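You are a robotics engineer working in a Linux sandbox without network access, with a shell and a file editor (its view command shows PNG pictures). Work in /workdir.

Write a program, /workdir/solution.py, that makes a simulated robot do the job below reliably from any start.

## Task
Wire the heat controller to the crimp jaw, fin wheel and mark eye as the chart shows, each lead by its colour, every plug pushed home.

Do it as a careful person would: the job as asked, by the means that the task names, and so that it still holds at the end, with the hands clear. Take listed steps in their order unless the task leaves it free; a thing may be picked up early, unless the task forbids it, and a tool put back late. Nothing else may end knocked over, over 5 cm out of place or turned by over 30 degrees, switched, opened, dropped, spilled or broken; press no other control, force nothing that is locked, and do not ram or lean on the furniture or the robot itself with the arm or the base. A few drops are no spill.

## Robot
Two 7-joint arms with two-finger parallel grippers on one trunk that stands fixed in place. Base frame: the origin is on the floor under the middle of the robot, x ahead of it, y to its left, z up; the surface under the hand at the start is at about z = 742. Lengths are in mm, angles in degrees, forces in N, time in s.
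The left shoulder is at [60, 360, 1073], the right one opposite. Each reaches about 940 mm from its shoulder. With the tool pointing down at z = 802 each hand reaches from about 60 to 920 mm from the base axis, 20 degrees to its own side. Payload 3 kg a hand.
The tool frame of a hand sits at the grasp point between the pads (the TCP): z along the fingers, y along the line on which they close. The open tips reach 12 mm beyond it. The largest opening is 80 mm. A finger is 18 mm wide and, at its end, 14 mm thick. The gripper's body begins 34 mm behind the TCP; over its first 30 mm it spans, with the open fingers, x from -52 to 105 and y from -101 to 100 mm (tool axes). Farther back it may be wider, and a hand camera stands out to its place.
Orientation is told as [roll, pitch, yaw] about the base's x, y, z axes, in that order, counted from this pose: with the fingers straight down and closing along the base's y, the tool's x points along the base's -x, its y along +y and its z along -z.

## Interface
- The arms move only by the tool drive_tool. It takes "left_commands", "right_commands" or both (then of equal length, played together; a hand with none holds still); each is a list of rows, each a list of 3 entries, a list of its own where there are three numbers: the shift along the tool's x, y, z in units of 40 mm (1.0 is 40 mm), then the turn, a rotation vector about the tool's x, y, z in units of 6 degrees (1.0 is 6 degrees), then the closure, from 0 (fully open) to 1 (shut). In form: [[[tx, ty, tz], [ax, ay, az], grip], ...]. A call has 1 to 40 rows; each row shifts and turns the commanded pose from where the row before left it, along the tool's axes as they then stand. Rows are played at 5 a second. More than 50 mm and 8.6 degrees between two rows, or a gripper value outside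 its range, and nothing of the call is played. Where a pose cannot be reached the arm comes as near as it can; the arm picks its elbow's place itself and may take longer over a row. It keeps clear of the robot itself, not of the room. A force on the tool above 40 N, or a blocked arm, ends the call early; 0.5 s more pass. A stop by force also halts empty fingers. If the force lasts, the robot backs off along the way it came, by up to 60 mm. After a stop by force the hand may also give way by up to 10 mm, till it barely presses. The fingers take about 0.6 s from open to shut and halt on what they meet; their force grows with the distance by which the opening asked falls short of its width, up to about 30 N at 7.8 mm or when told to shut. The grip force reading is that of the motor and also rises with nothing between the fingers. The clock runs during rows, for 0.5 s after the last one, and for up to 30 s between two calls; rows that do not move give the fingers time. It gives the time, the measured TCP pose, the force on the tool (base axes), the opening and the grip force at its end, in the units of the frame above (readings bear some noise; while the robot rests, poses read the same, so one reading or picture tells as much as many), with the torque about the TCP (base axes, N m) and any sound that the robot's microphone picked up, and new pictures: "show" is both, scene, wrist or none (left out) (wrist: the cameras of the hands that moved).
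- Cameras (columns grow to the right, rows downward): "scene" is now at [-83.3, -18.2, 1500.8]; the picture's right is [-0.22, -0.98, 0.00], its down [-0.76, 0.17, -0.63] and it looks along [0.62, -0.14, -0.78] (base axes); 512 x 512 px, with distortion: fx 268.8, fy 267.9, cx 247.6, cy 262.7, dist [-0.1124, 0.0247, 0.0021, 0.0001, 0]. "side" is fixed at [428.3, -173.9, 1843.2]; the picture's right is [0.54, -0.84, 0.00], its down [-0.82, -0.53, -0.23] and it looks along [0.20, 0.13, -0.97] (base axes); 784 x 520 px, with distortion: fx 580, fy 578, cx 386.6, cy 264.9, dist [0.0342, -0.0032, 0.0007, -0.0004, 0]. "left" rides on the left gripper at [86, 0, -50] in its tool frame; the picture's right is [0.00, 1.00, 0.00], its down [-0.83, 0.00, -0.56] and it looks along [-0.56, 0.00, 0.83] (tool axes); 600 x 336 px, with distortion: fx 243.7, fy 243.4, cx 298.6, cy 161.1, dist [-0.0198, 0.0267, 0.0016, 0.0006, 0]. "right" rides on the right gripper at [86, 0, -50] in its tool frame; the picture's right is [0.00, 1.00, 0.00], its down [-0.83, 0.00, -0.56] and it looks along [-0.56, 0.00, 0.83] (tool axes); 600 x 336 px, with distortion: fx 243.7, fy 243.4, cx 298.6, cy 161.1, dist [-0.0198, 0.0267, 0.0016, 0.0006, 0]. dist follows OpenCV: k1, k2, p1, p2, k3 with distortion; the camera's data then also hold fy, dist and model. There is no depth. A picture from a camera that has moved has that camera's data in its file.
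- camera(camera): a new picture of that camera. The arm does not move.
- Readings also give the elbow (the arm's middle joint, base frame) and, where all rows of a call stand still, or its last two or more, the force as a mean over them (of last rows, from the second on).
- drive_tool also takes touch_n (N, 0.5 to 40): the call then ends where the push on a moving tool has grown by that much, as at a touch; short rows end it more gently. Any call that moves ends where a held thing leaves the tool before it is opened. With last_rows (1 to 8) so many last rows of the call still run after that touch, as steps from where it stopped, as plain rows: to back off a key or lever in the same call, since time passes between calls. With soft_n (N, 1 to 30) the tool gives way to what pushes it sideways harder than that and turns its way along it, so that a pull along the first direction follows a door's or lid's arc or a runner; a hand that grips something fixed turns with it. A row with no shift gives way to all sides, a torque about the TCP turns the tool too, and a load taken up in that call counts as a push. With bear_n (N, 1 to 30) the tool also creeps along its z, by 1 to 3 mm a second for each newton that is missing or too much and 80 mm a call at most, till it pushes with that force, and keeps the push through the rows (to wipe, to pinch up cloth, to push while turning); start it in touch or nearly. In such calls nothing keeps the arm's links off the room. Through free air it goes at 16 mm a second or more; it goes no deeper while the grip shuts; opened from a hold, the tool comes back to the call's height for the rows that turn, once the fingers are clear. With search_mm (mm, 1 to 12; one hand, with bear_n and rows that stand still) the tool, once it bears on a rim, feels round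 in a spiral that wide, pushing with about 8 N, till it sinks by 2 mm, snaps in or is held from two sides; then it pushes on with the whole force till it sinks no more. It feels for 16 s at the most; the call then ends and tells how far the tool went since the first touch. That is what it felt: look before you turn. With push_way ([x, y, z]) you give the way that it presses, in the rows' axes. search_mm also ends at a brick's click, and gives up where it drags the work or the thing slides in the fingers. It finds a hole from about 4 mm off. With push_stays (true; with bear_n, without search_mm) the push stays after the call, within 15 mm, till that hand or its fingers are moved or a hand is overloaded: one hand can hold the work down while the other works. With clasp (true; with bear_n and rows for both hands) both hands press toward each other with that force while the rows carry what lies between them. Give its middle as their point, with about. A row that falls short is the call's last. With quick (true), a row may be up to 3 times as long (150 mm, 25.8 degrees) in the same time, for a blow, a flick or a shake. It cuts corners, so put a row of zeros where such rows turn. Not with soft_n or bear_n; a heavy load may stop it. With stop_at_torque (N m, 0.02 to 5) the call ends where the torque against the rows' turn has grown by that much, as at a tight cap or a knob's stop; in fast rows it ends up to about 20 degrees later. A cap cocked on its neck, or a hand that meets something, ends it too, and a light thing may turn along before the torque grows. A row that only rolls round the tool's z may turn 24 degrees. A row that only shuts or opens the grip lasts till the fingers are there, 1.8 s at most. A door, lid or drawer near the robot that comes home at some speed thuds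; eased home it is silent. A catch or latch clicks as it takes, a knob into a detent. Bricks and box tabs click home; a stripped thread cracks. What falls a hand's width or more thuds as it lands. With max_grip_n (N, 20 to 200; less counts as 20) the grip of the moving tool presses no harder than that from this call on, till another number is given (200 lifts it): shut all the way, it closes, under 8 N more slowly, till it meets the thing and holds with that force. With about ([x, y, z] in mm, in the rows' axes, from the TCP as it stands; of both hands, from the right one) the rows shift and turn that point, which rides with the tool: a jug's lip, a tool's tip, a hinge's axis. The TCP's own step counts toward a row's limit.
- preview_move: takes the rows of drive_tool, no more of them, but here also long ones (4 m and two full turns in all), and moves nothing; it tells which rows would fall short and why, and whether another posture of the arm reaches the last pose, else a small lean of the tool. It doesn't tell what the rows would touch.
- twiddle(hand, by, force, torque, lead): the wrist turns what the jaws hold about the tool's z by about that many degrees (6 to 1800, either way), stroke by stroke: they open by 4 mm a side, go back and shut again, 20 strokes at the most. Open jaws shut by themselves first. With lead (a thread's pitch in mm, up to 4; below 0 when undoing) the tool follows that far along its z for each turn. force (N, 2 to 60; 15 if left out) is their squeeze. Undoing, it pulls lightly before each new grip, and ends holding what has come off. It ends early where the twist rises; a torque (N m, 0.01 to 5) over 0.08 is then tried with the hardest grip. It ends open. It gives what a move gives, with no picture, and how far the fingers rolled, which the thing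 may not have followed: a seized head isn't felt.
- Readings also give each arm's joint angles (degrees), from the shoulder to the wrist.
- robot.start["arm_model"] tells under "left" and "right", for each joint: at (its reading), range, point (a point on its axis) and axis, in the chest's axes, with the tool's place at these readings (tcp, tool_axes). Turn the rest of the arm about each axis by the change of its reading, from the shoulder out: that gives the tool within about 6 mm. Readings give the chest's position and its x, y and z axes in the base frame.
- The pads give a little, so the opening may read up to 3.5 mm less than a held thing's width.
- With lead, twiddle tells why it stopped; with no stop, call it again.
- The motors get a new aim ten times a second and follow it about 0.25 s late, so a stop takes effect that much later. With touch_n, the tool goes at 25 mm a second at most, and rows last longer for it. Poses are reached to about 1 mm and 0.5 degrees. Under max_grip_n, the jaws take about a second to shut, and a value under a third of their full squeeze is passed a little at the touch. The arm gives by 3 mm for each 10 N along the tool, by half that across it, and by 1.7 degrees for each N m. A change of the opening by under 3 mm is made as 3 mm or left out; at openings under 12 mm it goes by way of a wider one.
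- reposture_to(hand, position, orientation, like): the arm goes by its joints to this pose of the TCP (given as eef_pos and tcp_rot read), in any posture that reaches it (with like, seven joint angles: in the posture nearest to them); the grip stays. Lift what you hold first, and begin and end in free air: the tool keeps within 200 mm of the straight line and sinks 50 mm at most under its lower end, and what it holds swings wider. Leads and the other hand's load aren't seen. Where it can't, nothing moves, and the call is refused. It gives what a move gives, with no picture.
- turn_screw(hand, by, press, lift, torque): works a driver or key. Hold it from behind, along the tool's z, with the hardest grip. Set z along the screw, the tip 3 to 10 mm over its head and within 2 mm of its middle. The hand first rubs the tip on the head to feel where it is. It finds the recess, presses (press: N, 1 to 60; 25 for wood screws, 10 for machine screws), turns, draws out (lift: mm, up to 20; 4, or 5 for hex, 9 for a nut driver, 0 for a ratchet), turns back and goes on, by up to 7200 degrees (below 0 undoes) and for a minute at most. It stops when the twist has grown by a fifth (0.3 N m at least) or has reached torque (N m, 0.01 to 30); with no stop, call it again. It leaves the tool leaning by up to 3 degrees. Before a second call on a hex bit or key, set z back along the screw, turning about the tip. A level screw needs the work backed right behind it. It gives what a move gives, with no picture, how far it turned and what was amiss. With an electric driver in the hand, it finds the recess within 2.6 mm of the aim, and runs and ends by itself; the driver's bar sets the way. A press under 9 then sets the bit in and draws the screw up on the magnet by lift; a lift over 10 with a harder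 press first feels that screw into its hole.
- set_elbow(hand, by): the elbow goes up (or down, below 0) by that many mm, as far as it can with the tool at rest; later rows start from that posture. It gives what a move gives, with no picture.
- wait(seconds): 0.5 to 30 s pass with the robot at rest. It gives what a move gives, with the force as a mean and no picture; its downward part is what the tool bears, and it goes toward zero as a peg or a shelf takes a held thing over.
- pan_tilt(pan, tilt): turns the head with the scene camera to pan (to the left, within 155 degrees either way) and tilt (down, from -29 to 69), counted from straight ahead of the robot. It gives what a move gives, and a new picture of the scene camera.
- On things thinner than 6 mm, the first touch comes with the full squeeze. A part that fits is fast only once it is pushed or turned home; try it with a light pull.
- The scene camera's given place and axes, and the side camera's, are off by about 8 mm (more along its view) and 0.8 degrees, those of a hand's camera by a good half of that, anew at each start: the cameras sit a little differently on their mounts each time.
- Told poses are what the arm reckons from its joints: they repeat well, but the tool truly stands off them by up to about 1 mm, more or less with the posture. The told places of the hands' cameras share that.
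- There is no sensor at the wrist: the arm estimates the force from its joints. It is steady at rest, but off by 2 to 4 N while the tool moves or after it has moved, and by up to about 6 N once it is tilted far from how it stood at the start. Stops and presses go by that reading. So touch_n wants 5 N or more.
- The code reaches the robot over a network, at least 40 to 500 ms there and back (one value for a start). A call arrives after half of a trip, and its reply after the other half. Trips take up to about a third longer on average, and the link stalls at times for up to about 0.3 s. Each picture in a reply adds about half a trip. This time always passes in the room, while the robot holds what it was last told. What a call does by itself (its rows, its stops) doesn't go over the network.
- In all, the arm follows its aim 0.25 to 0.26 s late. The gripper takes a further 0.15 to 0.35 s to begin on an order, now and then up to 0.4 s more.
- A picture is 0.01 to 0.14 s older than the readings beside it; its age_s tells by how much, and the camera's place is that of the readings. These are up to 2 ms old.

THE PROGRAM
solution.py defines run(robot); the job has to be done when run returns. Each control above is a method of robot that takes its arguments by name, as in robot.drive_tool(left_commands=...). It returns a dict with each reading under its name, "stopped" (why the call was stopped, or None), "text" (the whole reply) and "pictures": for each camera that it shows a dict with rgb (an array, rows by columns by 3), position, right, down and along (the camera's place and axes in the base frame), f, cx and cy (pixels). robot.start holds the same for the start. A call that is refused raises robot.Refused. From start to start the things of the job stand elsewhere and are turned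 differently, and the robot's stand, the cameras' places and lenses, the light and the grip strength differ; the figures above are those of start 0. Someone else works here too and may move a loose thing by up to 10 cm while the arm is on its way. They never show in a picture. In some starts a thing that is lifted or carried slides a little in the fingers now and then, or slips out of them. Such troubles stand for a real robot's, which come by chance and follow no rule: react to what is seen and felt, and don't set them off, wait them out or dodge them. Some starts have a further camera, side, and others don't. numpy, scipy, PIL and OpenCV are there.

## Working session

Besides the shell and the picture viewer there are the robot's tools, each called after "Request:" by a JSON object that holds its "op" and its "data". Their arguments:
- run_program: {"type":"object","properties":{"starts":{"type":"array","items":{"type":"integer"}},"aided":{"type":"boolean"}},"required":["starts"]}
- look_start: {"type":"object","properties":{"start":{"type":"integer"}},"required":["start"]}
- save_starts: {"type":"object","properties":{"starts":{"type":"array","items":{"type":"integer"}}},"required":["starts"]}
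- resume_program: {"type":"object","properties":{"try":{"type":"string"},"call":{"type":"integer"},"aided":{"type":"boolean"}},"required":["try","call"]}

Start 0 reads:
time_s: 0.0
left_eef_pos: [569.3, 117.9, 1150.6]
left_tcp_rot: [0.0, 0.0, 0.0]
left_contact_force: [0.0, 0.0, 0.0]
left_wrist_torque: [0.0, 0.0, 0.0]
left_opening: 80.1
left_grasp_force: 0.0
left_joint angles: [20.9, 0.4, 4.5, 106.2, 0.0, 73.4, 25.4]
left_elbow: [136.9, 324.0, 1388.0]
right_eef_pos: [407.9, -367.9, 1143.9]
right_tcp_rot: [0.0, 0.1, -0.1]
right_contact_force: [0.0, 0.0, 0.0]
right_wrist_torque: [0.0, 0.0, 0.0]
right_opening: 80.1
right_grasp_force: 0.0
right_joint angles: [1.9, -38.5, -2.6, 143.6, -1.7, 74.9, 0.4]
right_elbow: [-71.8, -368.0, 1372.0]
chest position: [0.1, 0.2, 1073.1]
chest axes: [[1.0, -0.0003, 0.0], [0.0003, 1.0, 0.0], [0.0, 0.0, 1.0]]
head pan, tilt: [-12.8, 50.9]
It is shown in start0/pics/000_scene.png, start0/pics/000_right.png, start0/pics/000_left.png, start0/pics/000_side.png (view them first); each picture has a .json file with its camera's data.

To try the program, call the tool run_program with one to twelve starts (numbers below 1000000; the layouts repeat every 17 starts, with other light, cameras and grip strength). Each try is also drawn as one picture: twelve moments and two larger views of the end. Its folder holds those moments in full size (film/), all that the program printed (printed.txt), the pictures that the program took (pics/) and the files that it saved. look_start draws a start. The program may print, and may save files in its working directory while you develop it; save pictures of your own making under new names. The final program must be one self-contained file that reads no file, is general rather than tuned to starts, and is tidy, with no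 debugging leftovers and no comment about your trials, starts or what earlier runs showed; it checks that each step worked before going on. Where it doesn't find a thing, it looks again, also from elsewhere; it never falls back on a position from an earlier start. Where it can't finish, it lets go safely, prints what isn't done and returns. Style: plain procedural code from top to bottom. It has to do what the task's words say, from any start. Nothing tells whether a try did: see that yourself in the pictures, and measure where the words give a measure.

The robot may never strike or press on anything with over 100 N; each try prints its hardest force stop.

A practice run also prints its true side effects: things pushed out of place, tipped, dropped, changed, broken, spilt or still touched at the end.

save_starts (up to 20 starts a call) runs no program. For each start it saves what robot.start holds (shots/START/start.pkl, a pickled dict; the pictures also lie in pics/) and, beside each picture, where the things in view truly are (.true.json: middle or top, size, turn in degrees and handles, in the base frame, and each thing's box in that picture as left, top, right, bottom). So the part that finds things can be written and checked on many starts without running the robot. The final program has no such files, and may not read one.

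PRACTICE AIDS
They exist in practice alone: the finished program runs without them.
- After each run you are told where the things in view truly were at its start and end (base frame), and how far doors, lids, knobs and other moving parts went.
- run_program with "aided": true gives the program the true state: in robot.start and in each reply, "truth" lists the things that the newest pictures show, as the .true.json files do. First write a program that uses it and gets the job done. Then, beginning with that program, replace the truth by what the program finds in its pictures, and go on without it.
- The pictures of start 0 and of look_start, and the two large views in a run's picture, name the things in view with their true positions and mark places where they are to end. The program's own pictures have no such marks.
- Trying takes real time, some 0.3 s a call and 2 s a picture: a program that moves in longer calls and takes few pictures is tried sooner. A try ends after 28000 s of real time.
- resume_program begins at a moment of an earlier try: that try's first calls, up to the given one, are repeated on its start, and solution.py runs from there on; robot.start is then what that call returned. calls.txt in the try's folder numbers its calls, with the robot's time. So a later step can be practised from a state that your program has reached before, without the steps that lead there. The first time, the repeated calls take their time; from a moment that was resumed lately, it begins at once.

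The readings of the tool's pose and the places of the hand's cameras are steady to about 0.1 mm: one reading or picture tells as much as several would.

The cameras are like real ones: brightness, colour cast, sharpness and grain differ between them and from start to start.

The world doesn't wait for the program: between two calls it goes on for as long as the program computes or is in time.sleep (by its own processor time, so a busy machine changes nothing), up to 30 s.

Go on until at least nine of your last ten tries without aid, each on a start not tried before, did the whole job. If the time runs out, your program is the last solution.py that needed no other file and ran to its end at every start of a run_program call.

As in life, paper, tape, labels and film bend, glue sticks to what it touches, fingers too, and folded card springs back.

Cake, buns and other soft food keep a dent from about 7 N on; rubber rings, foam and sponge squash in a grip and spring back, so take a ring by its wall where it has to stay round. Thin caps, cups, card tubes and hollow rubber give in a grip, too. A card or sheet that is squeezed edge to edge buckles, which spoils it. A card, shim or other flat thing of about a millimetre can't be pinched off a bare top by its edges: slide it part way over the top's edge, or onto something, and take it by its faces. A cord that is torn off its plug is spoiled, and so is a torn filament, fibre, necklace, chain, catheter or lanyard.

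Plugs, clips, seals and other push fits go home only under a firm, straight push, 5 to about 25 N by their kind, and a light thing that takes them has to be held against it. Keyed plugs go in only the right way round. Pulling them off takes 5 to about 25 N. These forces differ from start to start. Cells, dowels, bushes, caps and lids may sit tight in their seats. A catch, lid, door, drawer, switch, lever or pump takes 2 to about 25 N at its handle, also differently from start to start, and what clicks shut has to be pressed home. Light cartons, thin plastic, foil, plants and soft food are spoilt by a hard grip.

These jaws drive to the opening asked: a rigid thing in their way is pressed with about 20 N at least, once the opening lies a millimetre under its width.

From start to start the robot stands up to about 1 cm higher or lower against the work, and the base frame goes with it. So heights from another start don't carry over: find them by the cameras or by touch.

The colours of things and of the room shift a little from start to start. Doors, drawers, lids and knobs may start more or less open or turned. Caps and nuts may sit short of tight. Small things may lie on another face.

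```bash
cd /workdir; ls -laR . | head -50; cat start0/pics/*.json; nproc; free -g; python3 -c "import cv2, numpy, scipy; print(cv2.__version__, numpy.__version__, scipy.__version__)"
```

```text
.:
total 16
drwxr-xr-x  4 agent agent 4096 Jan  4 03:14 .
drwxr-xr-x 22 root  root  4096 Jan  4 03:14 ..
drwxr-xr-x  2 agent agent 4096 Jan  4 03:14 pics
drwxr-xr-x  3 agent agent 4096 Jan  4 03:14 start0

./pics:
total 8
drwxr-xr-x 2 agent agent 4096 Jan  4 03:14 .
drwxr-xr-x 4 agent agent 4096 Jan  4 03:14 ..

./start0:
total 12
drwxr-xr-x 3 agent agent 4096 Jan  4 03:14 .
drwxr-xr-x 4 agent agent 4096 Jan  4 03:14 ..
drwxr-xr-x 2 agent agent 4096 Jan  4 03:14 pics

./start0/pics:
total 1800
drwxr-xr-x 2 agent agent   4096 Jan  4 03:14 .
drwxr-xr-x 3 agent agent   4096 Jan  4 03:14 ..
-rw-r--r-- 1 agent agent    272 Jan  1  1970 000_left.json
-rw-r--r-- 1 agent agent 324698 Jan  1  1970 000_left.png
-rw-r--r-- 1 agent agent    271 Jan  1  1970 000_right.json
-rw-r--r-- 1 agent agent 339164 Jan  1  1970 000_right.png
-rw-r--r-- 1 agent agent    274 Jan  1  1970 000_scene.json
-rw-r--r-- 1 agent agent 434844 Jan  1  1970 000_scene.png
-rw-r--r-- 1 agent agent    276 Jan  1  1970 000_side.json
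-rw-r--r-- 1 agent agent 709286 Jan  1  1970 000_side.png
{"position": [483.5, 118.1, 1200.4], "right": [0.0024, 1.0, 0.0007], "down": [0.8277, -0.0025, 0.5613], "along": [0.5613, -0.0008, -0.8277], "f": 243.7, "cx": 298.6, "cy": 161.1, "fy": 243.4, "dist": [-0.0198, 0.0267, 0.0016, 0.0006, 0], "model": "radial", "age_s": 0.034}{"position": [321.3, -367.9, 1195.4], "right": [0.0029, 1.0, 0.0002], "down": [0.8278, -0.0025, 0.561], "along": [0.561, -0.0015, -0.8278], "f": 243.7, "cx": 298.6, "cy": 161.1, "fy": 243.4, "dist": [-0.0198, 0.0267, 0.0016, 0.0006, 0], "model": "radial", "age_s": 0.034}{"position": [-83.3, -18.2, 1500.8], "right": [-0.221, -0.9753, 0.0], "down": [-0.7569, 0.1715, -0.6307], "along": [0.6151, -0.1394, -0.7761], "f": 268.8, "cx": 247.6, "cy": 262.7, "fy": 267.9, "dist": [-0.1124, 0.0247, 0.0021, 0.0001, 0], "model": "radial", "age_s": 0.042}{"position": [428.3, -173.9, 1843.2], "right": [0.5405, -0.8413, 0.0], "down": [-0.8178, -0.5254, -0.2348], "along": [0.1975, 0.1269, -0.9721], "f": 580.0, "cx": 386.6, "cy": 264.9, "fy": 578.0, "dist": [0.0342, -0.0032, 0.0007, -0.0004, 0], "model": "radial", "age_s": 0.101}2
               total        used        free      shared  buff/cache   available
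Mem:               3           0           3           0           0           3
Swap:              0           0           0
4.12.0 2.3.5 1.16.1
```

View /workdir/start0/pics/000_scene.png

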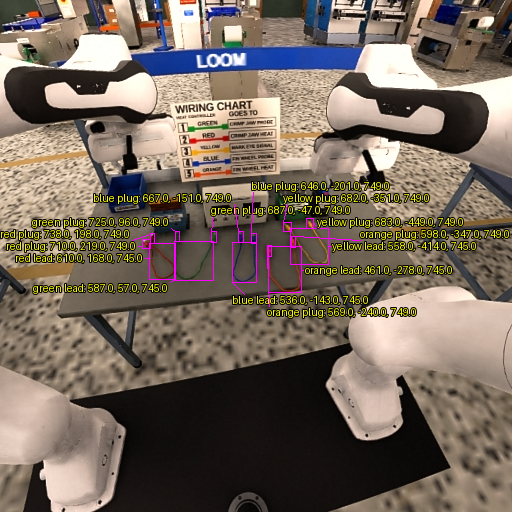

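View /workdir/start0/pics/000_right.png

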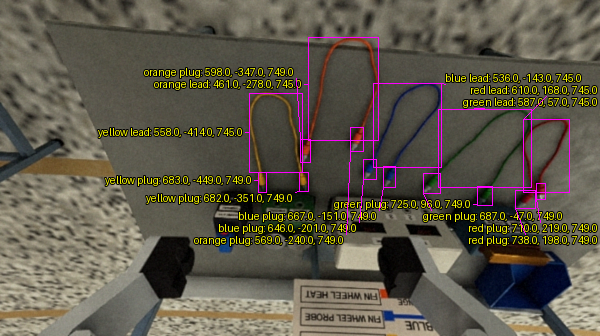

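View /workdir/start0/pics/000_left.png

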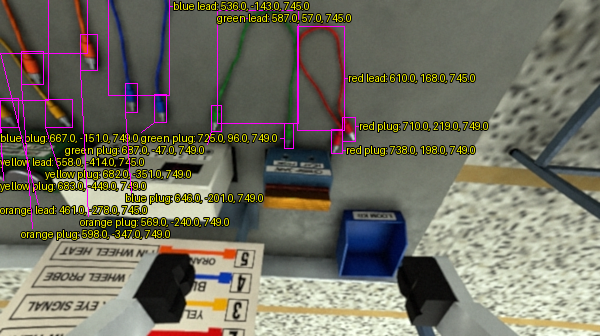

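View /workdir/start0/pics/000_side.png

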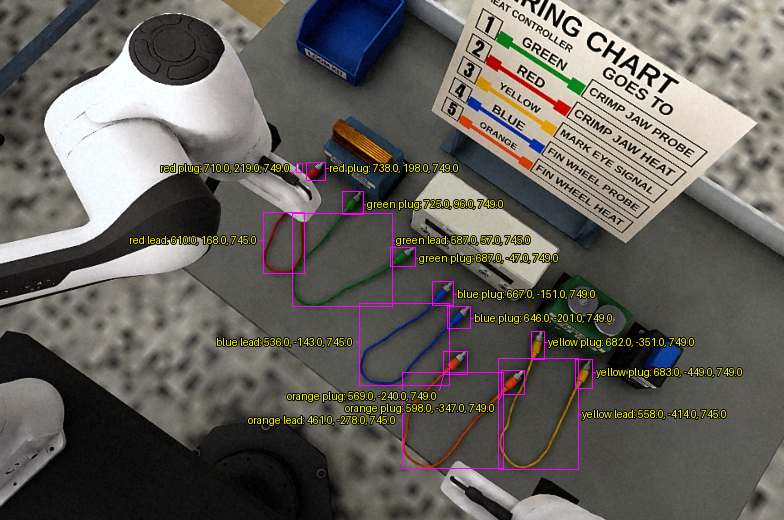

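Request:
{"op": "save_starts", "data": {"starts": [0,1,2,3,4,5,6,7,8,9,10,11,12,13,14,15,16]}}

```text
shots/0: start.pkl, pics/000_scene.true.json, pics/000_right.true.json, pics/000_left.true.json, pics/000_side.true.json
shots/1: start.pkl, pics/000_scene.true.json, pics/000_right.true.json, pics/000_left.true.json, pics/000_side.true.json
shots/2: start.pkl, pics/000_scene.true.json, pics/000_right.true.json, pics/000_left.true.json, pics/000_side.true.json
shots/3: start.pkl, pics/000_scene.true.json, pics/000_right.true.json, pics/000_left.true.json, pics/000_side.true.json
shots/4: start.pkl, pics/000_scene.true.json, pics/000_right.true.json, pics/000_left.true.json, pics/000_side.true.json
shots/5: start.pkl, pics/000_scene.true.json, pics/000_right.true.json, pics/000_left.true.json, pics/000_side.true.json
shots/6: start.pkl, pics/000_scene.true.json, pics/000_right.true.json, pics/000_left.true.json, pics/000_side.true.json
shots/7: start.pkl, pics/000_scene.true.json, pics/000_right.true.json, pics/000_left.true.json, pics/000_side.true.json
shots/8: start.pkl, pics/000_scene.true.json, pics/000_right.true.json, pics/000_left.true.json, pics/000_side.true.json
shots/9: start.pkl, pics/000_scene.true.json, pics/000_right.true.json, pics/000_left.true.json, pics/000_side.true.json
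shots/10: start.pkl, pics/000_scene.true.json, pics/000_right.true.json, pics/000_left.true.json, pics/000_side.true.json
shots/11: start.pkl, pics/000_scene.true.json, pics/000_right.true.json, pics/000_left.true.json, pics/000_side.true.json
shots/12: start.pkl, pics/000_scene.true.json, pics/000_right.true.json, pics/000_left.true.json, pics/000_side.true.json
shots/13: start.pkl, pics/000_scene.true.json, pics/000_right.true.json, pics/000_left.true.json, pics/000_side.true.json
shots/14: start.pkl, pics/000_scene.true.json, pics/000_right.true.json, pics/000_left.true.json, pics/000_side.true.json
shots/15: start.pkl, pics/000_scene.true.json, pics/000_right.true.json, pics/000_left.true.json, pics/000_side.true.json
shots/16: start.pkl, pics/000_scene.true.json, pics/000_right.true.json, pics/000_left.true.json, pics/000_side.true.json
```

```bash
cd /workdir; ls shots/0 shots/0/pics; cat shots/0/pics/000_side.true.json; python3 -c "
import pickle
s=pickle.load(open('shots/0/start.pkl','rb'))
for k,v in s.items():
    if k=='pictures':
        for c,p in v.items(): print(c,{a:(b if a!='rgb' else b.shape) for a,b in p.items()})
    else: print(k,repr(v))
"
```

```text
shots/0:
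pics
start.pkl

shots/0/pics:
000_left.json
000_left.png
000_left.true.json
000_right.json
000_right.png
000_right.true.json
000_scene.json
000_scene.png
000_scene.true.json
000_side.json
000_side.png
000_side.true.json
{"time_s": 0.0, "things": [{"name": "green lead", "centre": [587.0, 57.0, 745.0], "corners": [[663.0, -38.0, 749.0], [699.0, 98.0, 749.0], [537.0, 107.0, 744.0], [512.0, 47.0, 744.0]], "top_z": 749.0, "box": [292, 213, 392, 306]}, {"name": "green plug", "centre": [725.0, 96.0, 749.0], "size": [14.0, 14.0, 56.0], "yaw": -95.0, "tilt": 90, "foot_top_z": [742.0, 756.0], "box": [342, 191, 363, 214]}, {"name": "green plug", "centre": [687.0, -47.0, 749.0], "size": [14.0, 14.0, 56.0], "yaw": -109.0, "tilt": 90, "foot_top_z": [742.0, 756.0], "box": [390, 247, 415, 266]}, {"name": "red lead", "centre": [610.0, 168.0, 745.0], "corners": [[543.0, 120.0, 744.0], [712.0, 202.0, 749.0], [712.0, 202.0, 749.0], [532.0, 170.0, 744.0]], "top_z": 750.0, "box": [263, 212, 304, 273]}, {"name": "red plug", "centre": [710.0, 219.0, 749.0], "size": [14.0, 14.0, 56.0], "yaw": -60.0, "tilt": 90, "foot_top_z": [742.0, 756.0], "box": [296, 163, 302, 172]}, {"name": "red plug", "centre": [738.0, 198.0, 749.0], "size": [14.0, 14.0, 56.0], "yaw": -101.0, "tilt": 90, "foot_top_z": [740.0, 759.0], "box": [306, 162, 325, 180]}, {"name": "yellow lead", "centre": [558.0, -414.0, 745.0], "corners": [[484.0, -444.0, 744.0], [657.0, -450.0, 749.0], [656.0, -356.0, 749.0], [486.0, -389.0, 744.0]], "top_z": 749.0, "box": [498, 358, 578, 469]}, {"name": "yellow plug", "centre": [682.0, -351.0, 749.0], "size": [14.0, 14.0, 56.0], "yaw": -78.0, "tilt": 90, "foot_top_z": [742.0, 756.0], "box": [531, 331, 544, 359]}, {"name": "yellow plug", "centre": [683.0, -449.0, 749.0], "size": [14.0, 14.0, 56.0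], "yaw": -87.0, "tilt": 90, "foot_top_z": [742.0, 756.0], "box": [575, 359, 592, 388]}, {"name": "blue lead", "centre": [536.0, -143.0, 745.0], "corners": [[621.0, -195.0, 749.0], [642.0, -147.0, 749.0], [469.0, -96.0, 744.0], [457.0, -135.0, 744.0]], "top_z": 749.0, "box": [359, 303, 449, 385]}, {"name": "blue plug", "centre": [667.0, -151.0, 749.0], "size": [14.0, 14.0, 56.0], "yaw": -98.0, "tilt": 90, "foot_top_z": [742.0, 756.0], "box": [432, 281, 453, 305]}, {"name": "blue plug", "centre": [646.0, -201.0, 749.0], "size": [14.0, 14.0, 56.0], "yaw": -103.0, "tilt": 90, "foot_top_z": [742.0, 756.0], "box": [447, 306, 470, 328]}, {"name": "orange lead", "centre": [461.0, -278.0, 745.0], "corners": [[572.0, -341.0, 749.0], [544.0, -234.0, 749.0], [391.0, -241.0, 744.0], [386.0, -297.0, 744.0]], "top_z": 749.0, "box": [402, 372, 503, 468]}, {"name": "orange plug", "centre": [569.0, -240.0, 749.0], "size": [14.0, 14.0, 56.0], "yaw": -104.0, "tilt": 90, "foot_top_z": [742.0, 756.0], "box": [443, 351, 467, 374]}, {"name": "orange plug", "centre": [598.0, -347.0, 749.0], "size": [14.0, 14.0, 56.0], "yaw": -103.0, "tilt": 90, "foot_top_z": [742.0, 756.0], "box": [501, 370, 524, 394]}]}stopped None
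text 'time_s: 0.0\nleft_eef_pos: [569.3, 117.9, 1150.6]\nleft_tcp_rot: [0.0, 0.0, 0.0]\nleft_contact_force: [0.0, 0.0, 0.0]\nleft_wrist_torque: [0.0, 0.0, 0.0]\nleft_opening: 80.1\nleft_grasp_force: 0.0\nleft_joint angles: [20.9, 0.4, 4.5, 106.2, 0.0, 73.4, 25.4]\nleft_elbow: [136.9, 324.0, 1388.0]\nright_eef_pos: [407.9, -367.9, 1143.9]\nright_tcp_rot: [0.0, 0.1, -0.1]\nright_contact_force: [0.0, 0.0, 0.0]\nright_wrist_torque: [0.0, 0.0, 0.0]\nright_opening: 80.1\nright_grasp_force: 0.0\nright_joint angles: [1.9, -38.5, -2.6, 143.6, -1.7, 74.9, 0.4]\nright_elbow: [-71.8, -368.0, 1372.0]\nchest position: [0.1, 0.2, 1073.1]\nchest axes: [[1.0, -0.0003, 0.0], [0.0003, 1.0, 0.0], [0.0, 0.0, 1.0]]\nhead pan, tilt: [-12.8, 50.9]'
time_s 0.0
left_eef_pos [569.3, 117.9, 1150.6]
left_tcp_rot [0.0, 0.0, 0.0]
left_contact_force [0.0, 0.0, 0.0]
left_wrist_torque [0.0, 0.0, 0.0]
left_opening 80.1
left_grasp_force 0.0
left_joint angles [20.9, 0.4, 4.5, 106.2, 0.0, 73.4, 25.4]
left_elbow [136.9, 324.0, 1388.0]
right_eef_pos [407.9, -367.9, 1143.9]
right_tcp_rot [0.0, 0.1, -0.1]
right_contact_force [0.0, 0.0, 0.0]
right_wrist_torque [0.0, 0.0, 0.0]
right_opening 80.1
right_grasp_force 0.0
right_joint angles [1.9, -38.5, -2.6, 143.6, -1.7, 74.9, 0.4]
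right_elbow [-71.8, -368.0, 1372.0]
chest position [0.1, 0.2, 1073.1]
chest axes [[1.0, -0.0003, 0.0], [0.0003, 1.0, 0.0], [0.0, 0.0, 1.0]]
head pan, tilt [-12.8, 50.9]
scene {'position': array([ -83.3,  -18.2, 1500.8]), 'right': array([-0.221 , -0.9753,  0.    ]), 'down': array([-0.7569,  0.1715, -0.6307]), 'along': array([ 0.6151, -0.1394, -0.7761]), 'f': 268.8, 'cx': 247.6, 'cy': 262.7, 'fy': 267.9, 'dist': array([-1.124e-01,  2.470e-02,  2.100e-03,  1.000e-04,  0.000e+00]), 'model': 'radial', 'age_s': 0.042, 'rgb': (512, 512, 3)}
right {'position': array([ 321.3, -367.9, 1195.4]), 'right': array([2.9e-03, 1.0e+00, 2.0e-04]), 'down': array([ 0.8278, -0.0025,  0.561 ]), 'along': array([ 0.561 , -0.0015, -0.8278]), 'f': 243.7, 'cx': 298.6, 'cy': 161.1, 'fy': 243.4, 'dist': array([-0.0198,  0.0267,  0.0016,  0.0006,  0.    ]), 'model': 'radial', 'age_s': 0.034, 'rgb': (336, 600, 3)}
left {'position': array([ 483.5,  118.1, 1200.4]), 'right': array([2.4e-03, 1.0e+00, 7.0e-04]), 'down': array([ 0.8277, -0.0025,  0.5613]), 'along': array([ 5.613e-01, -8.000e-04, -8.277e-01]), 'f': 243.7, 'cx': 298.6, 'cy': 161.1, 'fy': 243.4, 'dist': array([-0.0198,  0.0267,  0.0016,  0.0006,  0.    ]), 'model': 'radial', 'age_s': 0.034, 'rgb': (336, 600, 3)}
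side {'position': array([ 428.3, -173.9, 1843.2]), 'right': array([ 0.5405, -0.8413,  0.    ]), 'down': array([-0.8178, -0.5254, -0.2348]), 'along': array([ 0.1975,  0.1269, -0.9721]), 'f': 580.0, 'cx': 386.6, 'cy': 264.9, 'fy': 578.0, 'dist': array([ 0.0342, -0.0032,  0.0007, -0.0004,  0.    ]), 'model': 'radial', 'age_s': 0.101, 'rgb': (520, 784, 3)}
arm_model {'left': {'at': [20.91, 0.38, 4.52, 106.23, -0.04, 73.44, 25.43], 'range': [[-164.0, 164.0], [-99.0, 99.0], [-164.0, 164.0], [6.0, 174.0], [-164.0, 164.0], [-33.0, 179.0], [-209.0, 119.0]], 'point': [[60.0, 360.0, 0.0], [60.0, 360.0, 0.0], [62.0, 359.2, 316.0], [136.5, 323.8, 315.4], [490.1, 155.7, 284.7], [490.1, 155.7, 284.7], [569.5, 117.9, 177.6]], 'axis': [[0.0, 0.0, -1.0], [0.357, 0.9341, 0.0], [-0.0062, 0.0024, -1.0], [0.4294, 0.9031, -0.0005], [-0.8653, 0.4116, 0.2859], [0.4296, 0.903, 0.0002], [0.0008, -0.0006, 1.0]], 'slides': [False, False, False, False, False, False, False], 'tcp': [569.4, 118.0, 77.6], 'tool_axes': [[-1.0, 0.0003, 0.0008], [0.0003, 1.0, 0.0006], [-0.0008, 0.0006, -1.0]]}, 'right': {'at': [1.9, -38.47, -2.57, 143.59, -1.67, 74.91, 0.39], 'range': [[-164.0, 164.0], [-99.0, 99.0], [-164.0, 164.0], [6.0, 174.0], [-164.0, 164.0], [-33.0, 179.0], [-209.0, 119.0]], 'point': [[60.0, -360.0, 0.0], [60.0, -360.0, 0.0], [-136.5, -366.5, 247.4], [-71.9, -368.1, 298.7], [320.3, -368.2, 278.0], [320.3, -368.2, 278.0], [408.2, -367.8, 170.9]], 'axis': [[0.0, 0.0, 1.0], [-0.0332, 0.9995, 0.0], [-0.6218, -0.0206, 0.7829], [0.0019, 0.9996, 0.0279], [0.9653, 0.0054, -0.2612], [-0.0057, 1.0, -0.0003], [-0.001, -0.0003, -1.0]], 'slides': [False, False, False, False, False, False, False], 'tcp': [408.1, -367.8, 70.9], 'tool_axes': [[-1.0, 0.001, 0.001], [0.001, 1.0, -0.0003], [-0.001, -0.0003, -1.0]]}}
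```

View /workdir/shots/0/pics/000_side.png

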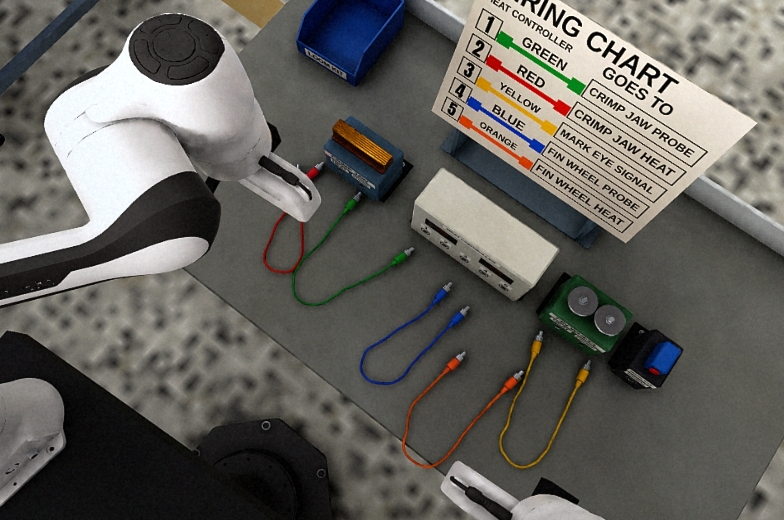

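```bash
cd /workdir; mkdir -p dev; cat > dev/mont.py <<'E'
import cv2, numpy as np, sys, os
def mont(files, out, cols, scale=1.0, labels=None):
    ims=[]
    for i,f in enumerate(files):
        im=cv2.imread(f) if isinstance(f,str) else f
        if im is None: continue
        if scale!=1: im=cv2.resize(im,None,fx=scale,fy=scale,interpolation=cv2.INTER_AREA if scale<1 else cv2.INTER_CUBIC)
        im=im.copy()
        if labels: cv2.putText(im,str(labels[i]),(5,18),0,0.6,(0,255,255),2)
        ims.append(im)
    h=max(i.shape[0] for i in ims); w=max(i.shape[1] for i in ims)
    rows=(len(ims)+cols-1)//cols
    M=np.zeros((rows*h,cols*w,3),np.uint8)
    for k,im in enumerate(ims):
        M[k//cols*h:k//cols*h+im.shape[0],k%cols*w:k%cols*w+im.shape[1]]=im
    cv2.imwrite(out,M)
E
cd dev; python3 -c "
from mont import *
mont([f'../shots/{i}/pics/000_side.png' for i in range(1,9)],'m1.png',2,1.0,list(range(1,9)))
mont([f'../shots/{i}/pics/000_side.png' for i in range(9,17)],'m2.png',2,1.0,list(range(9,17)))
mont([f'../shots/{i}/pics/000_scene.png' for i in range(0,12)],'m3.png',4,1.0,list(range(0,12)))
"
```

```text
(no output)
```

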